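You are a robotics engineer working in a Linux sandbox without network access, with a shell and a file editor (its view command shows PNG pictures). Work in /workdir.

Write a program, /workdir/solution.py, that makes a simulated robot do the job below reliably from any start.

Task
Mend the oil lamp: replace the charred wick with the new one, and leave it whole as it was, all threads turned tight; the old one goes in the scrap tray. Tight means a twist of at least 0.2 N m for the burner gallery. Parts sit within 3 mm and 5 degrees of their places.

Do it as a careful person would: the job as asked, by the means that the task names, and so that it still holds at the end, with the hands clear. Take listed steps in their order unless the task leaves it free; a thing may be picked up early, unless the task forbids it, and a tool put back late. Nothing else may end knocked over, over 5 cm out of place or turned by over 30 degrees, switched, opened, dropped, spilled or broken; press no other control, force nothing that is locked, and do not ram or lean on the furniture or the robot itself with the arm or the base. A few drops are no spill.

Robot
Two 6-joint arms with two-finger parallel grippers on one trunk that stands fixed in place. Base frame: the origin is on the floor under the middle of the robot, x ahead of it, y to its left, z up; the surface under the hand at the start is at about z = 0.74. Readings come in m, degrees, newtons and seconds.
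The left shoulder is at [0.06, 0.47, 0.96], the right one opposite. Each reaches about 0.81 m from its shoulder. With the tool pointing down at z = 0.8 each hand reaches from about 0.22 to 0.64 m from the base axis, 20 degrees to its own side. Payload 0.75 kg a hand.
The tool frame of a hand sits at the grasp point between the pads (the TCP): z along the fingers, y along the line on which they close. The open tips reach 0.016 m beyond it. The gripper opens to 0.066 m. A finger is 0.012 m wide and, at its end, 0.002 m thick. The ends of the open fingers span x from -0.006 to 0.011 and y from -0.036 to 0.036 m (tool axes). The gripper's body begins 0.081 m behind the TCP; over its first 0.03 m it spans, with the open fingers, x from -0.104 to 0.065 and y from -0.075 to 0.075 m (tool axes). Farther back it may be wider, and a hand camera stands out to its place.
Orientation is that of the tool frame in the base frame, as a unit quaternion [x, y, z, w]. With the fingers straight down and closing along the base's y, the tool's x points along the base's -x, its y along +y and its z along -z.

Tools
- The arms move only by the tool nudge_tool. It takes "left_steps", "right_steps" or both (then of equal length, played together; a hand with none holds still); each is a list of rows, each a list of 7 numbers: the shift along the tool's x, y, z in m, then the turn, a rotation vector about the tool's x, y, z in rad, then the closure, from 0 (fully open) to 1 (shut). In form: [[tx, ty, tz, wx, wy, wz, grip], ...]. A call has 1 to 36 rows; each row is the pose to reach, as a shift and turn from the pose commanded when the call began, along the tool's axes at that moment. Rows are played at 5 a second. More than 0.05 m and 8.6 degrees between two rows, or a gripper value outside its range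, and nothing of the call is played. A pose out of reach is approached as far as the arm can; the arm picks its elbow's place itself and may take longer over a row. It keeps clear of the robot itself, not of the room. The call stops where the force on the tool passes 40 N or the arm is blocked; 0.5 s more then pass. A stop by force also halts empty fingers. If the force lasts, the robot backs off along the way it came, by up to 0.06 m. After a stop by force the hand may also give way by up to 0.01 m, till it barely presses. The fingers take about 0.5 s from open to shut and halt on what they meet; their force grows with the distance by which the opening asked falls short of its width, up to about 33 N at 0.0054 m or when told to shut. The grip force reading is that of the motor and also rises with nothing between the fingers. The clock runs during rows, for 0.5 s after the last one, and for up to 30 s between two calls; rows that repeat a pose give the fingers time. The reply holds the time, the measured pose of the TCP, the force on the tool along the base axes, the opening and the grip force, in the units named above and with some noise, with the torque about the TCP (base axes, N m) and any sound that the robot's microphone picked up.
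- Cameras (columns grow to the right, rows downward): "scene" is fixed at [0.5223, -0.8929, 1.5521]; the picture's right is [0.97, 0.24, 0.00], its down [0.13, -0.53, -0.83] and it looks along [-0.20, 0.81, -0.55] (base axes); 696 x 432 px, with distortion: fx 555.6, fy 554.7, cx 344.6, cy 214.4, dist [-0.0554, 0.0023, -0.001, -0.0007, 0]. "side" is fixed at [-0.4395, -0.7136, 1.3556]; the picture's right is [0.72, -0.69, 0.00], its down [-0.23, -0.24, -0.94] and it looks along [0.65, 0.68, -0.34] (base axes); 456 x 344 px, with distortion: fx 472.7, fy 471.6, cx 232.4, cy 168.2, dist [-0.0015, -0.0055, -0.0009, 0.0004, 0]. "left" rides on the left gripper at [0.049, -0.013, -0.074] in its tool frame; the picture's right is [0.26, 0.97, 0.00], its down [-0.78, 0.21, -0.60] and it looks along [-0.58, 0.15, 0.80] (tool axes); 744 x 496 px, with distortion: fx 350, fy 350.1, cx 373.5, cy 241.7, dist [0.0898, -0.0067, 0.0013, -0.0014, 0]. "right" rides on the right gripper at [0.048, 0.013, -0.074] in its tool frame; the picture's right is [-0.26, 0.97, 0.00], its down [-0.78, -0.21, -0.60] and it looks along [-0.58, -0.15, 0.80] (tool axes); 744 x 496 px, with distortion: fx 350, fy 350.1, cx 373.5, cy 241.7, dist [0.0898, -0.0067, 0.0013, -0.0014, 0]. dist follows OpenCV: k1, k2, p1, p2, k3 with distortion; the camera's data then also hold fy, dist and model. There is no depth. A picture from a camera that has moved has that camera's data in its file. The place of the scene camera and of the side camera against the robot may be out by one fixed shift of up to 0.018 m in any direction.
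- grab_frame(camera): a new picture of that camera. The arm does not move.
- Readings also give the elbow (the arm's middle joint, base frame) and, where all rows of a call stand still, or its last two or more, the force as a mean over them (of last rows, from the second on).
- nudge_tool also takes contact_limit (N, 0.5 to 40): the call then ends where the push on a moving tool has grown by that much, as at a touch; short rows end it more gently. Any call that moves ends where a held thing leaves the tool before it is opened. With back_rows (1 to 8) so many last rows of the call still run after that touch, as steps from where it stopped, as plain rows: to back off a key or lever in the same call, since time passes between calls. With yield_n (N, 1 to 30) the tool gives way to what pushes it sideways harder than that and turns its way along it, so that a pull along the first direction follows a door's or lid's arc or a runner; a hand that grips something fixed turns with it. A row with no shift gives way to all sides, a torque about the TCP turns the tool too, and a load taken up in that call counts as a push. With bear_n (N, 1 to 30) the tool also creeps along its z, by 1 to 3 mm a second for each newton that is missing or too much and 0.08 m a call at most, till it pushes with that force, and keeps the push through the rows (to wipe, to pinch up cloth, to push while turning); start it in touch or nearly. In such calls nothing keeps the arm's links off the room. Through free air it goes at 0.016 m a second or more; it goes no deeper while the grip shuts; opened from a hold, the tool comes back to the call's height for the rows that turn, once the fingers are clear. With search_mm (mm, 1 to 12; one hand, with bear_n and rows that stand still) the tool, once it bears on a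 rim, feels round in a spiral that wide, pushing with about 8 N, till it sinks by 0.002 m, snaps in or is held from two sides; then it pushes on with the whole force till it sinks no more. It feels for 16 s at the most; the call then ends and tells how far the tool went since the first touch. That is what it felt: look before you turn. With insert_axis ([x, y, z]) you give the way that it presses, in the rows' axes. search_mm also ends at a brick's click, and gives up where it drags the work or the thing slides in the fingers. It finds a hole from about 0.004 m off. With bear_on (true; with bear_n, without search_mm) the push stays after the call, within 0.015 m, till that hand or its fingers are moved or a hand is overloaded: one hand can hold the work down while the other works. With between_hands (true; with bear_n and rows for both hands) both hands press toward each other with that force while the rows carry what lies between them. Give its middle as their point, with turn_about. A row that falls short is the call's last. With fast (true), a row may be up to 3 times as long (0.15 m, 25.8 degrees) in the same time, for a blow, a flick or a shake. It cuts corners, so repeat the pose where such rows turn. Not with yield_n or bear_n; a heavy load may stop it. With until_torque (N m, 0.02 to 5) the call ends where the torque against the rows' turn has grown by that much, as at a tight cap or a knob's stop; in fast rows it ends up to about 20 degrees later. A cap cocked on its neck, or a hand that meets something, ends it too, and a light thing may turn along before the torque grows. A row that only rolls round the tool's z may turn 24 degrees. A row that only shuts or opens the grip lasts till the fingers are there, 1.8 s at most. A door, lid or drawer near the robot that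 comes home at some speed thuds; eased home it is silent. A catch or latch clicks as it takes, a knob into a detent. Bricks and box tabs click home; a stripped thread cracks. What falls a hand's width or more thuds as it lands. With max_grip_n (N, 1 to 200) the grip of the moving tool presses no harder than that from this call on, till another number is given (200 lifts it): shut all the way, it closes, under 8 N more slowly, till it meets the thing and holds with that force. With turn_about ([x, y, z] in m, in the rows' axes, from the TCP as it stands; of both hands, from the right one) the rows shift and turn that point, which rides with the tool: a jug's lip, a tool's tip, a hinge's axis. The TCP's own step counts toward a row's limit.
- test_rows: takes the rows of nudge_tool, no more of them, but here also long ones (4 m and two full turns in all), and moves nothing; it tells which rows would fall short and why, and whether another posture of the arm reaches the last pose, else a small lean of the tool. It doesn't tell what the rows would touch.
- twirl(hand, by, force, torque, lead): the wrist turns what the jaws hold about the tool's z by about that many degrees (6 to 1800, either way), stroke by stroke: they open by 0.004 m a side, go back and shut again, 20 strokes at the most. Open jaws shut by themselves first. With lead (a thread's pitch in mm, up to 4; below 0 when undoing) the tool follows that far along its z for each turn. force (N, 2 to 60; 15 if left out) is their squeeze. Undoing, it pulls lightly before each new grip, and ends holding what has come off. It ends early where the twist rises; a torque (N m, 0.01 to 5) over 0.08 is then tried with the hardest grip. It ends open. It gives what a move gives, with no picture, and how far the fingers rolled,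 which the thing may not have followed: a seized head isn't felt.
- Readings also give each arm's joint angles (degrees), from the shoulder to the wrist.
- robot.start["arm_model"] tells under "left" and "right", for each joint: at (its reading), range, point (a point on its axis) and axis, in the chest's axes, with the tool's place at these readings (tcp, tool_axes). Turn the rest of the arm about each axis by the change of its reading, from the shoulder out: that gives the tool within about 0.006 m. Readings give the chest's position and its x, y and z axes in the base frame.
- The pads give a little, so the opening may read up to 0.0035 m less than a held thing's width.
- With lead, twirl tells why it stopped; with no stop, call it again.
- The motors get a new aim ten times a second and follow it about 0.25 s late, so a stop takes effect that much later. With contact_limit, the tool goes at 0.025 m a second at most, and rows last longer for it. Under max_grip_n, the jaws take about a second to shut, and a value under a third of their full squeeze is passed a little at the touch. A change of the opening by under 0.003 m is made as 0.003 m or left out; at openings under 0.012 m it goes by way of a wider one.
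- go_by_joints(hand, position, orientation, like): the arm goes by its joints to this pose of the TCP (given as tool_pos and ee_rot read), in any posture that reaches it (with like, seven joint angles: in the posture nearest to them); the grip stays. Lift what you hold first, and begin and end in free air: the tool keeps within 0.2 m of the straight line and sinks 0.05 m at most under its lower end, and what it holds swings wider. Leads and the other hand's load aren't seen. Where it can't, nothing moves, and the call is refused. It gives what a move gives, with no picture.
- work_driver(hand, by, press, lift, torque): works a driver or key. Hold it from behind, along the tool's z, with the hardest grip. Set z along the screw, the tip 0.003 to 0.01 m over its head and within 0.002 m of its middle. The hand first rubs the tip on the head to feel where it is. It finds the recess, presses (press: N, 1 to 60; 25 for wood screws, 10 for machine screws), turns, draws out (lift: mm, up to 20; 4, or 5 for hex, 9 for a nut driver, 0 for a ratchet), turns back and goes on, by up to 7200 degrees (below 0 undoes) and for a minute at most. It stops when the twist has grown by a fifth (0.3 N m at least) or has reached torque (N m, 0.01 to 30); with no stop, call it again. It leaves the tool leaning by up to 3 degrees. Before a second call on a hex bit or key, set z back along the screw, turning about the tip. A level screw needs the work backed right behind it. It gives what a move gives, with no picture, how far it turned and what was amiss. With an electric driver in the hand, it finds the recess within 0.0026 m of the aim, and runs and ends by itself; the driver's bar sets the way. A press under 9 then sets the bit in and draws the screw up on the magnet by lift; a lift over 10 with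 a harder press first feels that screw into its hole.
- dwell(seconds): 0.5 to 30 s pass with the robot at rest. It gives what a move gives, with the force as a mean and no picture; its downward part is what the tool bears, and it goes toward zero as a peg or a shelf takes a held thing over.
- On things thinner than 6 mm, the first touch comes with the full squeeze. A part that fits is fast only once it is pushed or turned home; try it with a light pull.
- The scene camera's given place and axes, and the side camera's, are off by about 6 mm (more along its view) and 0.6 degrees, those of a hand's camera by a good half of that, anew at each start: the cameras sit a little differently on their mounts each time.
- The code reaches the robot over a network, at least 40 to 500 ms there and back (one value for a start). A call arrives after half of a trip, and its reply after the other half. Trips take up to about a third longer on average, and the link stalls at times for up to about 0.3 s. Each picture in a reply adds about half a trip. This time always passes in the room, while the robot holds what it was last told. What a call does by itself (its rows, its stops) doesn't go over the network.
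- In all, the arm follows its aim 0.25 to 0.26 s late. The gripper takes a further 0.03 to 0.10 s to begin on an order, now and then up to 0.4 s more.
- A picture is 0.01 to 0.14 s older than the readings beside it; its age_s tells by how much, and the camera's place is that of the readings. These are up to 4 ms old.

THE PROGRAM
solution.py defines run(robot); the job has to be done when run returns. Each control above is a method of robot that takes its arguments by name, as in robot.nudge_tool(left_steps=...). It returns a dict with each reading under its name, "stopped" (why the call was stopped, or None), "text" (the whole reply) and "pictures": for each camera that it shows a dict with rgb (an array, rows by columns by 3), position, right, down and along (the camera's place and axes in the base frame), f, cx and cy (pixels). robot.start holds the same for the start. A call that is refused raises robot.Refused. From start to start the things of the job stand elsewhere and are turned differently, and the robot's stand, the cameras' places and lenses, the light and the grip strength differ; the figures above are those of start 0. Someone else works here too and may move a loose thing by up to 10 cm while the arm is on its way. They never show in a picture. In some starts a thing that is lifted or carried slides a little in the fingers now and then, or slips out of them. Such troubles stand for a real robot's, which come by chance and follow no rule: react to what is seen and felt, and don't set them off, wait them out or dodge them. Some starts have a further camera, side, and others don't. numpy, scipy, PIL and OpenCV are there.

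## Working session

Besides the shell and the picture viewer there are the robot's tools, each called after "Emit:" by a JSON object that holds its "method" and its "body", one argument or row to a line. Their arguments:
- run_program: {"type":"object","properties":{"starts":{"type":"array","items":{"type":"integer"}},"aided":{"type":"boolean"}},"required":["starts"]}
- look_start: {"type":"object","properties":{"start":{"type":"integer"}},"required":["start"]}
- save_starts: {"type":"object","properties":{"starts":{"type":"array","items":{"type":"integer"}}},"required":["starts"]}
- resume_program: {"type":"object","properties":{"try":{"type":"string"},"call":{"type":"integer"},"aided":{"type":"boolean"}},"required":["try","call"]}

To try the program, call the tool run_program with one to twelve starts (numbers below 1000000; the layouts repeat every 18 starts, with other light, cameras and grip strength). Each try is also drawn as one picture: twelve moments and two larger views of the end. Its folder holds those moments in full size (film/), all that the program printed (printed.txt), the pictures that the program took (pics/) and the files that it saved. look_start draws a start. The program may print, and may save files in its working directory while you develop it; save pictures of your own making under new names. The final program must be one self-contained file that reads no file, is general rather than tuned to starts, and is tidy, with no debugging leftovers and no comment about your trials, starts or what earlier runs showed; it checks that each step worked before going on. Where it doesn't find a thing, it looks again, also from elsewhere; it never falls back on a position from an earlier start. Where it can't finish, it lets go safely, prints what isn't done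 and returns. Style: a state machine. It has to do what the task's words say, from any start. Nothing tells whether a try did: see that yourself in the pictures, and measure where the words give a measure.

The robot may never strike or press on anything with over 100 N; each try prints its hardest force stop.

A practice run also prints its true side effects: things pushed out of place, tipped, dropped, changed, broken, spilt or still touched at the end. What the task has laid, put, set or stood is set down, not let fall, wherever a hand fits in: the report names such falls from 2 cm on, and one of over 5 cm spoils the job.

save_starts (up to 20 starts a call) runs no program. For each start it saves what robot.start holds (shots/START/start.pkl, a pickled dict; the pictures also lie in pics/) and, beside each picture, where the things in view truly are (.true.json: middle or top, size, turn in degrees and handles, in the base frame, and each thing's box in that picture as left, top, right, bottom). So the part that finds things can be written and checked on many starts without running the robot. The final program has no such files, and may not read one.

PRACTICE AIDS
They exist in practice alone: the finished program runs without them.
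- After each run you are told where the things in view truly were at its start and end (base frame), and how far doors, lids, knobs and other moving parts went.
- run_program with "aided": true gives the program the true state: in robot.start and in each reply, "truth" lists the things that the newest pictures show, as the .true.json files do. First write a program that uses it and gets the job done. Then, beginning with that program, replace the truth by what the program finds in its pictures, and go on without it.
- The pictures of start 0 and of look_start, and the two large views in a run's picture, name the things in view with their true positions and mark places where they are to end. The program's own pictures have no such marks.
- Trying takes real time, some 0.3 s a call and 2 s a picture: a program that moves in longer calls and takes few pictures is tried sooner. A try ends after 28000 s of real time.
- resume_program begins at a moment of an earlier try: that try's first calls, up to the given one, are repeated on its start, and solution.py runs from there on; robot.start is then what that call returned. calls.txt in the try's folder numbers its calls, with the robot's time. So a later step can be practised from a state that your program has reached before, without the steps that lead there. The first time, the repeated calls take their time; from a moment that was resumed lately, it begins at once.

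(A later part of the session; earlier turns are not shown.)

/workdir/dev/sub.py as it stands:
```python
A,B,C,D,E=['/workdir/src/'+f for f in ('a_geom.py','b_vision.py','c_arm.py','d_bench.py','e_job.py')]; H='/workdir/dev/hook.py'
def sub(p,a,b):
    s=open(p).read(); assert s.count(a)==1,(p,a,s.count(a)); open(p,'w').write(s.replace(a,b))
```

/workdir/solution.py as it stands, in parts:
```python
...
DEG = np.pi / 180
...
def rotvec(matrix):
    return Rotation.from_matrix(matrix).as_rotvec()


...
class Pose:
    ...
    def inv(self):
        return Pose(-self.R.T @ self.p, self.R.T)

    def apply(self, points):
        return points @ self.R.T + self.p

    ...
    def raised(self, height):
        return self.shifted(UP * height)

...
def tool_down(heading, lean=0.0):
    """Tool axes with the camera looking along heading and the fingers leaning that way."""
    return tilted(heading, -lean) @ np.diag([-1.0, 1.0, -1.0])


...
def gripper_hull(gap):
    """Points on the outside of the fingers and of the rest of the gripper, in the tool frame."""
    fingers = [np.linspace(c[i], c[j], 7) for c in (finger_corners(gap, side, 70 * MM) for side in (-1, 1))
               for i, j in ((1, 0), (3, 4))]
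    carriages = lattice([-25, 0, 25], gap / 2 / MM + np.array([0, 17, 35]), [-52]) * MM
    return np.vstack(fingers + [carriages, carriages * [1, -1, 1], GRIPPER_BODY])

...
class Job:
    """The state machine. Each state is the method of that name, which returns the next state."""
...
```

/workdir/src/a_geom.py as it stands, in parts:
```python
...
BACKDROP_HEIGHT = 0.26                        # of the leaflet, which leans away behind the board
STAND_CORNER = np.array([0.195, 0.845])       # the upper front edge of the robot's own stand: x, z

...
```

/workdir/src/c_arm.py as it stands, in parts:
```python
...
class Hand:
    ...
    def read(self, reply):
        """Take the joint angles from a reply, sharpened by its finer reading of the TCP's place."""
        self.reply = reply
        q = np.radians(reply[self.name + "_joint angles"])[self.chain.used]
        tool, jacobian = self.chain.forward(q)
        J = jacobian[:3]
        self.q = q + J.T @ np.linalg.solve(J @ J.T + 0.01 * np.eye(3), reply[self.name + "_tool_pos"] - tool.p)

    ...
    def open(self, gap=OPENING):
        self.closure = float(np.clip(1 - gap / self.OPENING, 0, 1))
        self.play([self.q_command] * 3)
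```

```bash
cd /workdir && cat src/b_vision.py; cat dev/fuzz.py dev/lib.py dev/lg; cat dev/hook.py dev/x6.py dev/x7.py
```

```text
# ---------------------------------------------------------------- pictures

def sample(image, uv):
    flat = uv.reshape(-1, 2).astype(np.float32)
    padded = np.resize(flat, (len(flat) // 1024 + 1, 1024, 2))
    values = cv2.remap(image, padded, None, cv2.INTER_LINEAR, borderMode=cv2.BORDER_REPLICATE)
    return values.reshape((-1,) + image.shape[2:])[:len(flat)].reshape(uv.shape[:-1] + image.shape[2:])


def distinct(uv, cell):
    """The numbers of some of these pixels, one for each cell of the picture that has any."""
    return np.unique(np.floor(uv / cell) @ [1, 1e4], return_index=True)[1]


def warmth(rgb):
    """High on brass and wood, below zero on the blue mat."""
    return (rgb[..., 0] - rgb[..., 2]) / (rgb.sum(-1) + 30)


def redness(rgb):
    return (rgb[..., 0] - 2 * rgb[..., 1] + rgb[..., 2]) / (rgb.sum(-1) + 30)


def like_brass(rgb):
    return (warmth(rgb) > 0.13) & (redness(rgb) < 0.33 * warmth(rgb))


def like_mat(rgb):
    return (warmth(rgb) < -0.035) & (rgb.sum(-1) > 130) & (rgb.sum(-1) < 420)


def like_tray(rgb):
    return (redness(rgb) > 0.09) & (redness(rgb) > 0.6 * warmth(rgb))


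def brassy(colours):
    return np.mean(like_brass(colours)) > 0.2


def sooty(colours):
    return np.percentile(colours.min(1), 85) < 85


def pale(colours):
    return not sooty(colours)


def grey(colours):
    return np.median(warmth(colours)) < 0.06


def glassy(colours):
    """As green as the mat but less blue: the chimney, seen from its side."""
    return np.mean((redness(colours) < -0.008) & (abs(warmth(colours) + 0.012) < 0.04) & (colours.min(1) > 80)) > 0.4


def white_balance(rgb):
    """The gain of each colour that makes the picture's palest parts a neutral light grey."""
    pixels = rgb.reshape(-1, 3).astype(np.float32)
    return 200 / np.median(pixels[pixels.min(1) >= np.percentile(pixels.min(1), 88)], 0)


def edge_field(rgb, blur=0):
    """Each pixel's edge as a vector at twice its angle, of length near 1 for any clear edge."""
    soft = np.sqrt(rgb + 5)
    soft = cv2.GaussianBlur(soft, (0, 0), blur) if blur else soft
    gx, gy = cv2.Sobel(soft, cv2.CV_32F, 1, 0) / 8, cv2.Sobel(soft, cv2.CV_32F, 0, 1) / 8
    size = np.sqrt((gx * gx + gy * gy).sum(2))
    knee = 0.15 / (1 + blur)
    return np.stack([(gx * gx - gy * gy).sum(2), 2 * (gx * gy).sum(2)], -1) / (size * (size + knee) + 1e-6)[..., None]


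def stated_pose(data):
    axes = np.array([data["right"], data["down"], data["along"]]).T
    return Pose(data["position"], Rotation.from_matrix(axes).as_matrix())


class Picture:
    """One picture of a hand's camera. Its pose and the tool's are set by the hand that took it."""

    def __init__(self, data, gain):
        self.rgb = cv2.GaussianBlur((data["rgb"] * gain).astype(np.float32), (0, 0), 0.6)
        self.focal = np.array([data["f"], data.get("fy", data["f"])])
        self.centre = np.array([data["cx"], data["cy"]])
        self.dist = np.array(data.get("dist", np.zeros(5)), float)
        self.size = np.array(self.rgb.shape[1::-1])
        self.pose = self.tool = self.q = None
        self.gap = 0.0
        self.fields = {}
        self.fingers = np.zeros(self.rgb.shape[:2], np.float32)

    def project(self, points, camera=None):
        camera = camera or self.pose
        local = (points - camera.p) @ camera.R
        depth = np.maximum(local[..., 2], 1e-3)
        x, y = local[..., 0] / depth, local[..., 1] / depth
        k1, k2, p1, p2, k3 = self.dist
        r2 = np.minimum(x * x + y * y, 3.0)
        grow = 1 + r2 * (k1 + r2 * (k2 + r2 * k3))
        uv = np.stack([x * grow + 2 * p1 * x * y + p2 * (r2 + 2 * x * x),
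                       y * grow + 2 * p2 * x * y + p1 * (r2 + 2 * y * y)], -1)
        return np.clip(uv, -20, 20) * self.focal + self.centre

    def rays(self, uv):
        K = np.array([[self.focal[0], 0, self.centre[0]], [0, self.focal[1], self.centre[1]], [0, 0, 1]])
        xy = cv2.undistortPoints(np.array(uv, float).reshape(-1, 1, 2), K, self.dist).reshape(-1, 2)
        return np.c_[xy, np.ones(len(xy))] @ self.pose.R.T

    def on_level(self, uv, z):
        rays = self.rays(uv)
        return self.pose.p + rays * ((z - self.pose.p[2]) / np.minimum(rays[:, 2], -1e-3))[:, None]

    def inside(self, uv):
        return np.all((uv > 3) & (uv < self.size - 4), -1)

    def mask_fingers(self, mount, gap):
        self.gap = gap
        mask = np.zeros(self.fingers.shape, np.uint8)
        for side in (-1, 1):
            corners = finger_corners(gap, side, 68 * MM)
            rim = np.vstack([np.linspace(a, b, 12) for a, b in zip(corners, np.roll(corners, -1, 0))])
            cv2.fillConvexPoly(mask, cv2.convexHull(self.project(rim, mount).astype(np.int32)), 1)
        self.fingers = cv2.dilate(mask, np.ones((9, 9))).astype(np.float32)

    def shows(self, points):
        """Which points lie in the picture and are not behind a finger."""
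        uv = self.project(points)
        between = abs((points - self.tool.p) @ self.tool.R[:, 1]) < self.gap / 2 - 0.3 * MM
        return self.inside(uv) & (between | (sample(self.fingers, uv) < 0.5))

    def overlooks(self, points):
        """Which points it shows steeply enough from above to find a part there."""
        return self.shows(points) & (apart(points, self.pose.p) < 1.15 * (self.pose.p[2] - points[..., 2]))

    def top_view(self, z, cell):
        """The picture laid onto a level of the work area: the cells' places, colours, and which are in view."""
        x, y = np.arange(0.1, 0.7, cell), np.arange(-0.45, 0.65, cell)
        places = lattice(x, y, [z]).reshape(len(x), len(y), 3)
        uv = self.project(places)
        return places, sample(self.rgb, uv), self.inside(uv) & (sample(self.fingers, uv) < 0.5)

    def frame(self, edges, camera=None):
        """The edges' pixels and outward normals."""
        uv = self.project(edges.at, camera)
        along = self.project(edges.at + 1e-4 * edges.along, camera) - uv
        normal = unit(np.c_[along[:, 1], -along[:, 0]])
        outward = np.sum(normal * (self.project(edges.at + 1e-4 * edges.out, camera) - uv), 1)
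        return uv, np.where(outward[:, None] < 0, -normal, normal)

    def snap(self, uv, normal, spread, kind):
        """How far along each normal the likeliest edge of this kind lies, and whether there is one."""
        reach = np.ceil(1.5 * spread + 0.5) + 2
        steps = np.arange(-reach, reach + 0.1, 0.5)
        colours = sample(self.rgb, uv[:, None] + normal[:, None] * steps[:, None])
        inner, outer, steps = colours[:, :-8], colours[:, 8:], steps[4:-4]
        slope = np.linalg.norm(colours[:, 5:-3] - colours[:, 3:-5], axis=2)
        fit = np.clip(slope / (1.2 if kind == "any" else 2.5) - 1, 0, 1)
        if kind == "warm":
            fit *= np.clip((warmth(inner) - warmth(outer)) / 0.12 - 0.5, 0, 1) * ~like_tray(inner)
        elif kind == "dark":
            fit *= (inner.mean(2) < 75) & (outer.mean(2) > inner.mean(2) + 6)
        peak = np.zeros(slope.shape, bool)
        peak[:, 1:-1] = (slope[:, 1:-1] >= slope[:, :-2]) & (slope[:, 1:-1] > slope[:, 2:])
        score = fit * peak * np.sqrt(slope) * np.exp(-0.5 * (steps / spread) ** 2)
        rows, best = np.arange(len(uv)), np.clip(score.argmax(1), 1, len(steps) - 2)
        a, b, c = slope[rows, best - 1], slope[rows, best], slope[rows, best + 1]
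        offset = steps[best] + np.clip(0.25 * (a - c) / np.minimum(a - 2 * b + c, -1e-6), -0.5, 0.5)
        return offset, score[rows, best] > 0.3

    def support(self, uv, normal, blur=0, smear=0):
        """From 1 where the picture has an edge across the normal to -1 where it has one along it.

        The picture may be blurred before its edges are taken, and they may be smeared afterwards."""
        if (blur, smear) not in self.fields:
            field = edge_field(self.rgb, blur)
            if smear:
                field = cv2.GaussianBlur(field * (1 - self.fingers[..., None]), (0, 0), smear)
                field[[0, -1]] = field[:, [0, -1]] = 0
            self.fields[blur, smear] = field
        field = sample(self.fields[blur, smear], uv)
        return field[..., 0] * (normal[..., 0] ** 2 - normal[..., 1] ** 2) + field[..., 1] * 2 * normal.prod(-1)

    @cached_property
    def warm_edges(self):
        """All pixels where brass or wood borders on the mat, with their normals."""
        smooth = cv2.GaussianBlur(warmth(self.rgb), (0, 0), 0.8)
        gx, gy = cv2.Sobel(smooth, cv2.CV_32F, 1, 0), cv2.Sobel(smooth, cv2.CV_32F, 0, 1)
        v, u = np.nonzero(cv2.Canny((gx * 1250).astype(np.int16), (gy * 1250).astype(np.int16), 150, 300,
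                                    L2gradient=True) * (self.fingers == 0))
        uv, normal = np.c_[u, v].astype(float), -unit(np.c_[gx[v, u], gy[v, u]])
        inner, outer = sample(self.rgb, uv - 1.5 * normal), sample(self.rgb, uv + 4 * normal)
        keep = (like_mat(outer) & (warmth(inner) > warmth(outer) + 0.13) & (warmth(inner) > 0.06)
                & (redness(inner) < 0.33 * warmth(inner)))
        return uv[keep], normal[keep]


def pose_jacobian(picture, points, normal, pivot, camera=None):
    """Pixels along the normals per shift of the points and per turn about the pivot."""
    uv = picture.project(points, camera)
    shift = np.stack([np.sum((picture.project(points + d, camera) - uv) * normal, 1) for d in np.eye(3) * 1e-5], 1)
    return np.c_[shift, np.cross(points - pivot, shift)] / 1e-5


def robust_step(jacobian, offset, weight, state, prior_info, scale):
    """One reweighted Gauss-Newton step on a state with a zero-mean prior; gives the step and the information."""
    step = np.zeros(len(state))
    for _ in range(3):
        w = weight / (1 + ((offset - jacobian @ step) / scale) ** 2)
        info = jacobian.T @ (jacobian * w[:, None]) + prior_info
        step = np.linalg.solve(info, jacobian.T @ (w * offset) - prior_info @ state)
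    return step, info


def fit_mount(picture, mount, gap):
    """The camera's true place on the hand, from the outline of the fingers."""
    edges = finger_edges(gap, 12 * MM)
    uv, normal = picture.frame(edges, mount)
    grid = np.arange(-12, 12.1, 0.75) * MM
    shifts = lattice(grid, grid, grid)
    moved = picture.project(edges.at[::2] - shifts[:, None], mount)
    light = np.log(picture.rgb.mean(2) + 10)
    contrast = sample(light, moved + 3 * normal[::2]) - sample(light, moved - 3 * normal[::2])
    state = np.r_[shifts[np.clip(contrast, -0.4, 0.4).sum(1).argmax()], np.zeros(3)]
    prior = np.diag(np.repeat([5 * MM, 0.3 * DEG], 3) ** -2.0)
    edges = finger_edges(gap, 30 * MM)
    for spread in (5, 3, 2, 1, 1):
        camera = mount.plus(state)
        uv, normal = picture.frame(edges, camera)
        offset, found = picture.snap(uv, normal, spread, "dark")
        jacobian = -pose_jacobian(picture, edges.at, normal, camera.p, camera)
        state += robust_step(jacobian, offset, found * 1.0, state, prior, 0.4 * spread)[0]
    return mount.plus(state), np.mean(found & (abs(offset) < 0.8))


def match_site(picture, mat, lamp, hidden, spread, rough):
    """Match the edges of the mat and the lamp to those of the picture, at most about spread pixels away.

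    Gives, for each match: the pixels that it moves for a change of the camera's pose (6 numbers), the mat's
    (x, y, turn) and the lamp's (x, y); the pixels that it is off; its weight; and whether it is the mat's."""
    eye = picture.pose.p - lamp.p
    outline = LAMP.edges(eye, 1.5 * MM)
    beside = outline.at + 1.5 * MM * unit(outline.out) - eye
    against_mat = ~LAMP.hides(eye - beside * eye[2] / np.minimum(beside[:, 2:], -MM), eye)
    outline = outline[against_mat & (apart(outline.at, 0) > 42 * MM)].placed(lamp)
    border = mat_edges(4 * MM).placed(mat)
    edges = Edges.join([outline, border[~LAMP.hides(border.at - lamp.p, eye)]])
    keep = picture.shows(edges.at) & ~hidden(edges.at, picture.pose.p)
    edges, is_mat = edges[keep], (np.arange(len(edges)) >= len(outline))[keep]
    uv, normal = picture.frame(edges)
    moves = pose_jacobian(picture, edges.at, normal, picture.pose.p)
    of_mat = np.c_[moves[:, :2], np.cross(edges.at - mat.p, moves[:, :3])[:, 2]]
    jacobian = np.c_[-moves, of_mat * is_mat[:, None], moves[:, :2] * ~is_mat[:, None]]
    if rough and len(uv) and len(picture.warm_edges[0]):
        seen, seen_normal = picture.warm_edges
        stretch = 3 * spread + 10
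        distance, k = cKDTree(np.c_[uv, stretch * normal]).query(np.c_[seen, stretch * seen_normal])
        weight = 0.5 / spread ** 2 / (1 + (distance / (spread + 3)) ** 2) ** 2
        return jacobian[k], np.sum((seen - uv[k]) * normal[k], 1), weight, is_mat[k]
    offset, found = picture.snap(uv, normal, spread, "warm")
    return jacobian, offset, found * np.where(is_mat, 1.0, 0.5), is_mat


def visible_edges(picture, shape, pose, hidden, step):
    edges = shape.edges(pose.inv().apply(picture.pose.p), step).placed(pose)
    return edges[picture.shows(edges.at) & ~hidden(edges.at, picture.pose.p)]


def fit_part(picture, shape, guess, slack, tilt, hidden):
    """Fit a part's pose to its edges; slack (along the base axes) and tilt tell how far off the guess may be.

    Gives the pose and the share of its edge points that the picture bears out."""
    top = Pose(UP * shape.rims[0, 1])
    start, state, into_base = guess @ top, np.zeros(6), block_diag(np.eye(3), guess.R)
    spreads = np.r_[slack, tilt, tilt, 1e-4]
    pixel = np.linalg.norm(start.p - picture.pose.p) / picture.focal[0]
    units = np.repeat([pixel, 2 * pixel / shape.height], 3)

    def pose_at(state):
        return start.plus(into_base @ state) @ top.inv()

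    def scan(state, reach, blur):
        """The best state on a grid round this one; with no turn in the grid, by the part's upper end alone."""
        edges, centre = visible_edges(picture, shape, pose_at(state), hidden, 7 * pixel), start.p + state[:3]
        edges = edges if reach[3] else edges[(centre - edges.at) @ guess.R[:, 2] < 45 * MM]
        if len(edges) < 12:
            return state
        counts = np.minimum(np.round(reach / (units * (1 + blur))), 12)
        steps = lattice(*(np.arange(-n, n + 1) / max(n, 1) for n in counts)) * reach
        moved = edges.at + steps[:, None, :3] + np.cross(steps[:, None, 3:] @ guess.R.T, edges.at - centre)
        score = picture.support(picture.project(moved), picture.frame(edges)[1], blur).mean(1)
        return state + steps[np.argmax(score - 0.006 * np.sum(((state + steps) / spreads) ** 2, 1))]

    shifts, turns = 2.5 * spreads * [1, 1, 1, 0, 0, 0], 2.5 * spreads * [0, 0, 0, 1, 1, 0]
    state = scan(scan(state, shifts, 1.2), np.minimum(shifts, 3 * units), 0)
    state = scan(state, turns, 0.6)
    for spread in (3, 2, 1.5, 1, 1):
        edges = visible_edges(picture, shape, pose_at(state), hidden, 3 * pixel)
        if len(edges) < 20:
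            return guess, 0.0
        uv, normal = picture.frame(edges)
        offset, found = picture.snap(uv, normal, spread, "any")
< truncated lines 303-355 >
....argmax()] - UP * 45 * MM) if score.max() > 0.85 else None


def find_tray(picture):
    """The middle of the red tray, if enough of it is in view to tell."""
    places, colours, seen = picture.top_view(MAT_Z + 14 * MM, 2 * MM)
    red = cv2.morphologyEx((seen & like_tray(colours)).astype(np.uint8), cv2.MORPH_OPEN, np.ones((3, 3)))
    for outline in sorted(cv2.findContours(red, cv2.RETR_EXTERNAL, cv2.CHAIN_APPROX_NONE)[0], key=len)[::-1]:
        (col, row), sides, _ = cv2.minAreaRect(outline)
        if np.all(abs(np.sort(sides) * 2 * MM - TRAY_SIZE) < 13 * MM):
            return Pose(places[int(round(row)), int(round(col))] - UP * 14 * MM)
    return None
exec(open('/workdir/dev/plan.py').read())
mode=sys.argv[1]; 
for seed in eval(sys.argv[2]):
    rng=np.random.default_rng(seed); s=int(rng.integers(18)); j,b=job_for(s); out=[]; t=time.time(); teleport(j.hands[1],j.aside(j.hands[1]))
    at=int(rng.integers(4,10)) if mode=='move' else int(rng.integers(0,10)); what=''
    try:
        for k in range(26):
            if k==at and mode=='move':
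                th=[b.tray,b.new_wick,b.tube,b.spreader,b.gallery,b.chimney][k-4]
                for _ in range(200):
                    p=th.pose.p+ahead(rng.random()*6.28)*rng.uniform(.06,.1)
                    if on_mat(b.mat.pose,p,th.bulk[0,0]) and all(apart(p,o.pose.p)>o.bulk[0,0]+th.bulk[0,0]+.01 for o in b.known([th])): break
                th.put(b.mat,Pose(p)); what='%s->%s'%(th.name,((p-b.lamp.pose.p)[:2]*1e3).round())
            if not step(j,out): break
            if k==at and mode=='drop':
                th=j.part; a=th.pose.p; c=b.lamp.pose.p if k<4 or k==4 else {5:b.mat.pose.p+[0,-.08,0]}.get(k,b.lamp.pose.p+[0,.15,0])
                if th is b.gallery: j.tight=False
                tilt=rng.choice([0,th.shape.lying,th.shape.lying,np.pi]) if th is not b.chimney else rng.choice([0,th.shape.lying,th.shape.lying,th.shape.lying])
                if th is b.gallery: tilt=rng.choice([0,np.pi])
                for _ in range(300):
                    u=rng.random(); p=np.r_[(a*u+c*(1-u))[:2]+rng.normal(size=2)*.06,MAT_Z]; pose=th.shape.resting(p,rng.random()*6.28,tilt)
                    pts=pose.apply(th.hull)
                    if on_mat(b.mat.pose,p,0) and all(apart(pts,o.pose.p).min()>o.bulk[0,0] and apart(p,o.pose.p)>o.bulk[0,0] for o in b.known([th])): break
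                th.put(b.mat,pose); what='%s->%s tilt %.0f hd %.0f'%(th.name,((p-b.lamp.pose.p)[:2]*1e3).round(),tilt/DEG,pose.heading/DEG); out.append('DROP')
        else: out.append('!!LOOP')
    except Trouble as e: out.append('!!'+str(e))
    print(seed,'L%d'%s,what,'|',*[o.split('[')[0] for o in out[at:]],'%.0f'%(time.time()-t),flush=True)
"""offline helpers"""
import pickle,json,glob,numpy as np,cv2,os,sys,time
exec(''.join(open(f).read() for f in sorted(glob.glob('/workdir/src/*.py'))))
np.set_printoptions(precision=2,suppress=True,linewidth=200,floatmode='fixed',sign=' ')
def rundir(r): return sorted(glob.glob('/workdir/runs/%s*'%r))[0]
def pic_data(r,n,cam=None):
    d=rundir(r); calls=[int(l.split()[0]) for l in open(d+'/calls.txt') if 'grab_frame' in l]
    fs=sorted((f for f in glob.glob(d+'/pics/*.png') if not os.path.basename(f).startswith('000')),key=lambda f:int(os.path.basename(f).split('_')[0]))
    b=fs[calls.index(n)][:-4]; d=json.load(open(b+'.json')); d['rgb']=cv2.imread(b+'.png')[...,::-1].copy(); return d
def load(r): return pickle.load(open(rundir(r)+'/log.pkl','rb'))
def snap_pic(r,s):
    p=Picture(pic_data(r,s['n'],s['hand']),s['gain']); p.pose=Pose(*s['pose']); p.tool=Pose(*s['tool']); p.mask_fingers(p.tool.inv()@p.pose,s['gap']); return p
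def sheet(T,cols=5,name='m'):
    while len(T)%cols: T.append(T[0]*0)
    cv2.imwrite('/workdir/pics/%s.jpg'%name,np.vstack([np.hstack(T[i:i+cols]) for i in range(0,len(T),cols)])[...,::-1],[1,90])
none=lambda p,e:np.zeros(len(p),bool)
def tile(p,pts,tag,size=320,dots=True,pad=12):
    uv=p.project(pts); uv=uv[p.inside(uv)]; c=(uv.min(0)+uv.max(0))/2; half=int(np.ptp(uv,axis=0).max()/2+pad); k=size/2/half
    M=np.array([[-k,0,size/2+k*c[0]],[0,-k,size/2+k*c[1]]]); im=cv2.warpAffine((255*np.clip(p.rgb/255,0,1)**0.8).astype(np.uint8),M,(size,size),flags=cv2.INTER_CUBIC)
    if dots:
        for u,v in uv@M[:,:2].T+M[:,2]: cv2.circle(im,(int(u*16),int(v*16)),12,(255,0,255),-1,cv2.LINE_AA,4)
    cv2.putText(im,tag,(3,14),0,0.5,(255,255,0)); return im
def plot(series,title='',w=560,h=340,xl=None,yl=None):
    """series: list of (x,y,rgb)"""
    im=np.full((h,w,3),255,np.uint8); X=np.concatenate([np.ravel(s[0]) for s in series]); Y=np.concatenate([np.ravel(s[1]) for s in series])
    xl=xl or (X.min(),X.max()+1e-9); yl=yl or (Y.min(),Y.max()+1e-9)
    fx=lambda x:int(40+(x-xl[0])/(xl[1]-xl[0])*(w-50)); fy=lambda y:int(h-20-(y-yl[0])/(yl[1]-yl[0])*(h-40))
    def ticks(a,b):
        s=10**np.floor(np.log10((b-a)/4)); s*=next(m for m in (1,2,5,10) if (b-a)/s/m<=8); return np.arange(np.ceil(a/s),np.floor(b/s)+1)*s
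    for t in ticks(*xl): cv2.line(im,(fx(t),20),(fx(t),h-20),(220,)*3); cv2.putText(im,'%g'%round(t,4),(fx(t)-12,h-5),0,0.4,(0,0,0))
    for t in ticks(*yl): cv2.line(im,(40,fy(t)),(w-10,fy(t)),(220,)*3); cv2.putText(im,'%g'%round(t,4),(2,fy(t)+4),0,0.4,(0,0,0))
    for x,y,c in series:
        for a,b in zip(np.ravel(x),np.ravel(y)): cv2.circle(im,(fx(a),fy(b)),2,c,-1)
    cv2.putText(im,title,(44,14),0,0.5,(0,0,0)); return im
#!/bin/bash
# lg RUN [from to] : compact log
f=$(ls -d /workdir/runs/$1* | head -1)/log.txt
grep -v truth $f | awk -v a=${2:-0} -v b=${3:-99999} '($1+0>=a && $1+0<=b) || $1 !~ /^[0-9]+$/' | sed 's/  */ /g; s/\[ /[/g' | cut -c1-${W:-170}


# ---- dev only
import pickle as _pk, time as _tm, traceback as _tb
np.set_printoptions(precision=2, suppress=True, linewidth=200, floatmode='fixed')
RESUME=None; SNAPS=[]; SPY=None; JOB=None; TAG=['']
class Spy:
    def __init__(s,r):
        s.r=r; s.start=r.start; s.Refused=r.Refused; s.n=0; s.t=0; s.log=[]; s.truth={}; s.fresh=set(); s.old=[]
        if RESUME:
            import glob,json,os
            d='/workdir/runs/'+RESUME[0]; _,log,st=_pk.load(open(d+'/log.pkl','rb'))
            def pic(b): j=json.load(open(b+'.json')); j['rgb']=cv2.imread(b+'.png')[...,::-1].copy(); return j
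            s.start=dict(st,pictures={k:pic(d+'/pics/000_'+k) for k in ('left','right','scene','side') if os.path.exists(d+'/pics/000_'+k+'.png')})
            fs=sorted((f for f in glob.glob(d+'/pics/*.png') if not os.path.basename(f).startswith('000')),key=lambda f:int(os.path.basename(f).split('_')[0]))
            for k,kw,rep in log[:RESUME[1]]:
                s.old.append((k,kw,dict(rep,pictures={kw['camera']:pic(fs.pop(0)[:-4])}) if k=='grab_frame' else rep))
        s.note(s.start)
    def note(s,rep):
        if rep.get('pictures'): s.fresh=set()
        for t in rep.get('truth',[]): s.truth[t['name']]=t; s.fresh.add(t['name'])
        s.t=rep.get('time',s.t)
    def __getattr__(s,k):
        def f(**kw):
            if s.n<len(s.old):
                assert s.old[s.n][0]==k,(s.n,k); rep=s.old[s.n][2]
                for a in kw:
                    if a.endswith('steps') and (np.shape(kw[a])!=np.shape(s.old[s.n][1][a]) or abs(np.array(kw[a])-s.old[s.n][1][a]).max()>3e-4): P('REPLAY DIFFERS')
            else: rep=getattr(s.r,k)(**kw)
            s.n+=1; s.note(rep); s.log.append((k,kw,{a:b for a,b in rep.items() if a!='pictures'}))
            extra=[l for l in rep['text'].split('\n') if not l.startswith(('time','left','right','chest','taken'))]
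            if extra or rep['stopped']: P('[%s]'%k,rep['stopped'],extra)
            return rep
        return f
LOG=open('log.txt','w')
def P(*a): print('%3d %5.0f'%(SPY.n,SPY.t),*a,file=LOG,flush=True)
def wrap(cls,name,after):
    f=getattr(cls,name)
    def g(self,*a,**k):
        r=f(self,*a,**k); after(self,r,*a,**k); return r
    setattr(cls,name,g)
def state_wrap(name):
    f=getattr(Job,name)
    def g(self):
        TAG[0]=name+' '+(self.part.name if self.part and name!='choose' else ''); P('==',TAG[0],self.hand.name,'lean %.0f'%(self.lean/DEG),'->',self.goal and self.goal.name)
        try: return f(self)
        except Exception as e:
            P('!!',repr(e))
            if SPY.truth:
                SPY.grab_frame(camera='scene'); P('  WHERE',[(k,*(np.array(t['centre'])*1e3).round().astype(int).tolist(),t.get('tilt')) for k,t in SPY.truth.items() if k in SPY.fresh and 'centre' in t and k not in('leaflet','parts board')])
            raise
    g.__name__=name; setattr(Job,name,g)
for _s in State: state_wrap(_s.name.lower())
def _cal(b,ok,hand,pics,rough=False,prior=None):
    c,su,s=b.last; pic=pics[-1]; L=SPY.truth.get('oil lamp')
    P('   cal','ok ' if ok else 'BAD','mat %d/%d lamp %d/%d'%(*c[0],*c[1]),'sur %.0f'%su,'dlamp',s[3:5]*1e3,'local',s[-6:-3]*1e3,'lamp-mat',b.mat.pose.inv().apply(b.lamp.pose.p)[:2]*1e3,'n',len(pics),'err',hand.error[:6]/DEG if len(pics)>1 else '')
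    SNAPS.append(dict(n=SPY.n,tag=TAG[0],hand=hand.name,gain=hand.gain,pose=(pic.pose.p,pic.pose.R),tool=(pic.tool.p,pic.tool.R),gap=pic.gap,ok=ok,
      things={t.name:(t.pose.p,t.pose.R,t.on and t.on.name) for t in b.known()+[b.mat]},truth={k:SPY.truth[k] for k in SPY.fresh}))
wrap(Bench,'calibrate',_cal)
TN={'chimney':'lamp chimney','lamp':'oil lamp'}
def true_foot(name):
    t=SPY.truth.get(TN.get(name,name))
    return None if t is None or TN.get(name,name) not in SPY.fresh else np.r_[t['centre'][:2],t['foot_top_z'][0]]
QUIET=[0,0]
_loc=Bench.locate
def _locate(b,part,pic):
    QUIET[:]=1,0
    try: r=_loc(b,part,pic)
    finally: QUIET[0]=0
    t=SPY.truth.get(TN.get(part.name,part.name))
    P('   locate',part.name,'best q %.2f'%QUIET[1],r and ('mid %s tilt %.0f'%(r.apply(UP*part.shape.height/2)*1e3,r.tilt/DEG)),t and 'true %s %s'%(np.array(t['centre'])*1e3,t['tilt']))
    return r
Bench.locate=_locate
def _fit(b,r,part,pic,guess,slack,tilt):
    if QUIET[0]: QUIET[1]=max(QUIET[1],r[1]); return
    pose,q=r; tf=true_foot(part.name); L=SPY.truth.get('oil lamp'); extra=''
    if tf is not None and L: extra='err %s tilt %s'%((pose.p-b.lamp.pose.p-tf+np.r_[L['centre'][:2],MAT_Z])*1e3,SPY.truth[TN.get(part.name,part.name)]['tilt'])
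    rel=pic.tool.inv()@pose
    P('   fit',part.name,'q %.2f'%q,'d',(pose.p-guess.p)*1e3,'axis',pose.R[:2,2]/DEG,'rel lamp',(pose.p-b.lamp.pose.p)*1e3,('in tool %s'%(rel.p*1e3)) if part.on in b.hands else '',extra)
wrap(Bench,'fit',_fit)
def _follow(h,r,poses,push=0.0,**k):
    e=h.pose.minus(poses[-1]); P('      go z %.1f'%((h.pose.p[2]-MAT_Z)*1e3),'off',(e[:3]@rot(UP*h.azimuth(h.pose.p)))*1e3,'%.2f'%(np.linalg.norm(e[3:5])/DEG),'W',h.wrench,'gap %.1f'%(h.gap*1e3),'push' if push else '')
wrap(Hand,'follow',_follow)
wrap(Hand,'twist',lambda h,r,a,**k:P('      twist %.0f roll %.1f'%(a/DEG,h.roll/DEG),'z %.1f'%((h.pose.p[2]-MAT_Z)*1e3),'W',h.wrench,'gap %.1f'%(h.gap*1e3),k or '',r))
wrap(Hand,'shut',lambda h,r:P('      shut gap %.1f'%(h.gap*1e3),'grip',h.reply[h.name+'_finger_force'],'W',h.wrench))
wrap(Hand,'lower',lambda h,r,g,s:P('     lower ->',r))
wrap(Bench,'spot',lambda b,r,t,p:P('   spot',t.name,r,r and t.pose.p*1e3))
def _look(b,r,hand):
    if SPY.truth: P('       truth',[(k.split()[-1],*(np.array(SPY.truth[k]['centre'])*1e3).round().astype(int).tolist(),int(SPY.truth[k]['yaw'])) for k in ('oil lamp','burner gallery') if k in SPY.fresh])
wrap(Bench,'look',_look)
def run(robot):
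    global SPY,JOB
    SPY=Spy(robot)
    try: JOB=Job(SPY); JOB.run()
    except Exception: P(_tb.format_exc()); raise
    finally: _pk.dump((SNAPS,SPY.log,{k:v for k,v in robot.start.items() if k!='pictures'}),open('log.pkl','wb')); print('calls',SPY.n,'time',SPY.t,'cpu %.0f'%_tm.process_time())

def _wit(b,r,pic,h):
    tube=b.tube.pose; facing=bearing(tube.inv().apply(pic.pose.p))+np.linspace(-0.6,0.6,9)
    v=[np.median(sample(pic.rgb,pic.project(tube.apply(swept(s,facing))))) for s in ([17*MM,15*MM],[-15.3*MM,h])]
    t=SPY.truth.get('charred wick'); P('   wick_in_tube',r,'ratio %.2f'%(v[1]/v[0]),'true wick z',t and t['foot_top_z'])
wrap(Bench,'wick_in_tube',_wit)

# ---- dev only: let the held part fall on the way, as a slip-out would
DROP=dict(rng=None,plan=None,carry=-1,at=None,seen=set())
DROP_P=globals().get('DROP_P') or {}
def _th(j,r):
    D=DROP; key=(j.part.name,j.origin is j.bench.lamp)
    if D['rng'] is None: D['rng']=np.random.default_rng(int(abs(SPY.start['left_tool_pos'][0]*1e4)+abs(SPY.start['right_tool_pos'][1]*1e5))+DROP_SEED); D['n']=0
    rng=D['rng']
    if key not in D['seen']:
        D['seen'].add(key); D['plan']=None
        if rng.random()<DROP_P.get(key,0.3) and D['n']<3: D['plan']=(rng.uniform(0.025,0.07),rng.uniform(0.02,0.1) if rng.random()<0.4 else 0)
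    D['at']=j.hand.chain.forward(j.hand.q_command)[0].p
wrap(Job,'take_hold',_th)
_play=Hand.play
def _dropping(h,cmds,**k):
    D=DROP
    if D['plan'] and h.closure==1 and JOB.bench.load(h) and TAG[0].split()[0] in('lift','insert','set_down'):
        up,far=D['plan']; ps=[h.chain.forward(q)[0] for q in cmds]
        hit=[i for i,p in enumerate(ps) if (apart(p.p,D['at'])>far if far else p.p[2]-D['at'][2]>up or apart(p.p,D['at'])>0.02)]
        if hit:
            i=hit[0]; D['plan']=None; D['n']+=1; rng=D['rng']
            if i: _play(h,cmds[:i])
            free=JOB.bench.clearance([h.pose],h.gap,JOB.part)>0.002
            g=ps[i].turned_about(ps[i].p,ahead(rng.random()*6.28)*rng.uniform(0,7 if free else 2)*DEG); q=h.chain.inverse(g,cmds[i])
            if q is None: g,q=ps[i],cmds[i]
            s=h.command.inv()@g
            n=int(max(np.linalg.norm(s.p)/0.04,np.linalg.norm(rotvec(s.R))/0.13))+1
            row=lambda c,f=1:[*map(float,s.p*f),*map(float,rotvec(s.R)*f),float(c)]; c=max(0,1-(h.gap+0.005)/0.066)
            h.read(SPY.nudge_tool(**{h.name+'_steps':[row(1,(a+1)/n) for a in range(n)]+[row(c)]*3+[[*row(c)[:6],c]]}))
            h.command,h.q_command=g,q; lift=h.chain.inverse(g.raised(0.03),q); h.closure=c
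            if lift is not None: _play(h,[(q+lift)/2,lift])
            h.closure=1.0; _play(h,[h.q_command]*4); SPY.dwell(seconds=2); P('DROPPED',JOB.part.name,'foot at',(JOB.part.pose.p-JOB.bench.lamp.pose.p)*1e3)
            print('DROPPED',JOB.part.name,'call',SPY.n)
            h.reply=dict(h.reply,stopped='the held thing left the tool'); return False
    return _play(h,cmds,**k)
Hand.play=_dropping

# ---- dev only: push each fallen part, and the new wick, once before it is taken
PUSHED=set()
_choose=Job.choose
def _pushing(j):
    st=_choose(j); p=j.part
    if st is State.GRASP and p.on is j.bench.mat and p not in PUSHED and (not p.pose.upright or p is j.bench.new_wick):
        PUSHED.add(p)
        try: j.way_to_push(p)
        except Trouble: return st
        P('FORCED PUSH',p.name,'mid',p.middle*1e3,'tilt %.0f'%(p.pose.tilt/DEG)); return State.PUSH
    return st
_pushing.__name__='choose'; Job.choose=_pushing
wrap(Job,'way_to_push',lambda j,r,p:P('   way_to_push',r[0].name,'start',r[1].p*1e3,'step',r[2]*1e3))
```

```bash
cd /workdir && cat build.sh && cat > dev/x8.py <<'EOF'

def run(robot):
    j=Job(robot); h=j.hands[0]
    def rows(goal):
        out=[]; a=h.command
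        for g in (goal.raised(0.25),goal):
            s=a.inv()@g; out.append([*map(float,s.p),*map(float,rotvec(s.R)),0.2])
        return out
    for hd in (-90,-60,-30,0):
        for x in (0.2,0.215,0.23,0.245,0.26):
            g=Pose([x,0.155,0.775],tool_down(hd*DEG))
            pts=g.apply(gripper_hull(0.052)); room=np.max(pts[:,::2]-[0.178,0.835],-1).min()
            r=robot.test_rows(left_steps=rows(g))
            print(hd,x,'room %.0f'%(room*1e3),[l for l in r['text'].split('\n') if not l.startswith(('time','left_','right_','chest'))][:3])
EOF
./build.sh dev/x8.py && tail -3 solution.py
```

```text
#!/bin/bash
cd /workdir
cat src/*.py "$@" > solution.py
if [ $# -gt 0 ]; then
  sed -i 's/^        agreed = (all(np.sum/        self.last = [(np.sum(agree \& kind), np.sum(kind)) for kind in (is_mat, ~is_mat)], change @ prior_info @ change, change\n&/' solution.py
fi
python3 -m py_compile solution.py && rm -rf __pycache__
            pts=g.apply(gripper_hull(0.052)); room=np.max(pts[:,::2]-[0.178,0.835],-1).min()
            r=robot.test_rows(left_steps=rows(g))
            print(hd,x,'room %.0f'%(room*1e3),[l for l in r['text'].split('\n') if not l.startswith(('time','left_','right_','chest'))][:3])
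```

Emit:
{"method": "run_program", "body": {
  "starts": [13]
}}

```text
start 13: the program ran to its end; ended at 4 s after 20 calls; force stops 0; side effects: none; picture: runs/032_start13/film.png
truly, at the start (base frame, m): new wick middle [0.338, -0.011, 0.772], turned -99.0 degrees; wick tube middle [0.36, 0.125, 0.862], turned -90.0 degrees; flame spreader middle [0.36, 0.125, 0.882], turned -90.0 degrees; lamp chimney middle [0.36, 0.125, 0.926], turned -90.0 degrees; burner gallery middle [0.36, 0.125, 0.856], turned -90.0 degrees; charred wick middle [0.36, 0.125, 0.864], turned -90.0 degrees; lamp scrap top [0.39, -0.125, 0.756], turned -90.0 degrees; oil lamp middle [0.36, 0.125, 0.816], turned -90.0 degrees; scrap tray middle [0.39, -0.125, 0.761], turned -90.0 degrees; parts board middle [0.32, 0.125, 0.746], turned -90.0 degrees; leaflet middle [0.593, 0.177, 0.873], turned -92.0 degrees
truly, at the end (base frame, m): new wick middle [0.338, -0.011, 0.772], turned -99.0 degrees; wick tube middle [0.36, 0.125, 0.862], turned -90.0 degrees; flame spreader middle [0.36, 0.125, 0.882], turned -90.0 degrees; lamp chimney middle [0.36, 0.125, 0.926], turned -90.0 degrees; burner gallery middle [0.36, 0.125, 0.856], turned -90.0 degrees; charred wick middle [0.36, 0.125, 0.864], turned -90.0 degrees; lamp scrap top [0.39, -0.125, 0.756], turned -90.0 degrees; oil lamp middle [0.36, 0.125, 0.816], turned -90.0 degrees; scrap tray middle [0.39, -0.125, 0.761], turned -90.0 degrees; parts board middle [0.32, 0.125, 0.746], turned -90.0 degrees; leaflet middle [0.593, 0.177, 0.873], turned -92.0 degrees
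s the last pose from here)"]
-90 0.215 room -16 ["left hand would fall short: row 2 (row 2: the arm would meet the robot's body; short by 0.068 m and 0.0 degrees; no clear posture reaches the last pose from here)"]
-90 0.23 room -8 ["left hand would fall short: row 2 (row 2: the arm would meet the robot's body; short by 0.035 m and 0.0 degrees; no clear posture reaches the last pose from here; it does with the tool turned by [0.0, 15.0, 0.0] degrees about the base axes)"]
-90 0.245 room 6 ['every row is in reach']
-90 0.26 room 21 ['every row is in reach']
-60 0.2 room -28 ["left hand would fall short: row 2 (row 2: the arm would meet the robot's body; short by 0.08 m and 0.0 degrees; no clear posture reaches the last pose from here)"]
-60 0.215 room -18 ["left hand would fall short: row 2 (row 2: the arm would meet the robot's body; short by 0.075 m and 0.0 degrees; no clear posture reaches the last pose from here)"]
-60 0.23 room -8 ["left hand would fall short: row 2 (row 2: the arm would meet the robot's body; short by 0.043 m and 0.0 degrees; no clear posture reaches the last pose from here; it does with the tool turned by [4.0, 14.0, 0.0] degrees about the base axes)"]
-60 0.245 room 2 ['every row is in reach']
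-60 0.26 room 17 ['every row is in reach']
-30 0.2 room -18 ["left hand would fall short: row 2 (row 2: the arm would meet the robot's body; short by 0.081 m and 0.0 degrees; no clear posture reaches the last pose from here)"]
-30 0.215 room -8 ["left hand would fall short: row 2 (row 2: the arm would meet the robot's body; short by 0.05 m and 0.0 degrees; no clear posture reaches the last pose from here; it does with the tool turned by [-26.0, 15.0, 0.0] degrees about the base axes)"]
-30 0.23 room -0 ["left hand would fall short: row 2 (row 2: the arm would meet the robot's body; short by 0.019 m and 0.0 degrees; no clear posture reaches the last pose from here; it does with the tool turned by [-13.0, 8.0, 0.0] degrees about the base axes)"]
-30 0.245 room 4 ['every row is in reach']
-30 0.26 room 5 ['every row is in reach']
0 0.2 room -3 ["left hand would fall short: row 2 (row 2: the arm would meet the robot's body; short by 0.024 m and 0.0 degrees; no clear posture reaches the last pose from here; it does with the tool turned by [-11.0, 11.0, 0.0] degrees about the base axes)"]
0 0.215 room 4 ['every row is in reach']
0 0.23 room 4 ['every row is in reach']
0 0.245 room 4 ['every row is in reach']
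0 0.26 room 10 ['every row is in reach']
```

```bash
cd /workdir && cp -r src old/src_v7 && python3 - <<'EOF'
exec(open('/workdir/dev/sub.py').read())
sub(A,"STAND_CORNER = np.array([0.195, 0.845])       # the upper front edge of the robot's own stand: x, z","STAND_CORNER = np.array([0.185, 0.839])       # just outside the upper front edge of the robot's stand: x, z")
EOF
(timeout 550 python3 dev/fuzz.py move "range(0,300,2)" > /tmp/f0.txt &  timeout 550 python3 dev/fuzz.py move "range(1,300,2)" > /tmp/f1.txt; wait); cat /tmp/f0.txt /tmp/f1.txt | wc -l; grep -h '!\|PUSH' /tmp/f0.txt /tmp/f1.txt
```

```text
207
202 L3 wick tube->[-159.00  135.00] | tu:l-20! sp:l0 ga:l0 ch:l0 5
33 L15 wick tube->[-160.00   63.00] | tu:l20! sp:l0 ga:l0 ch:l0 5
```

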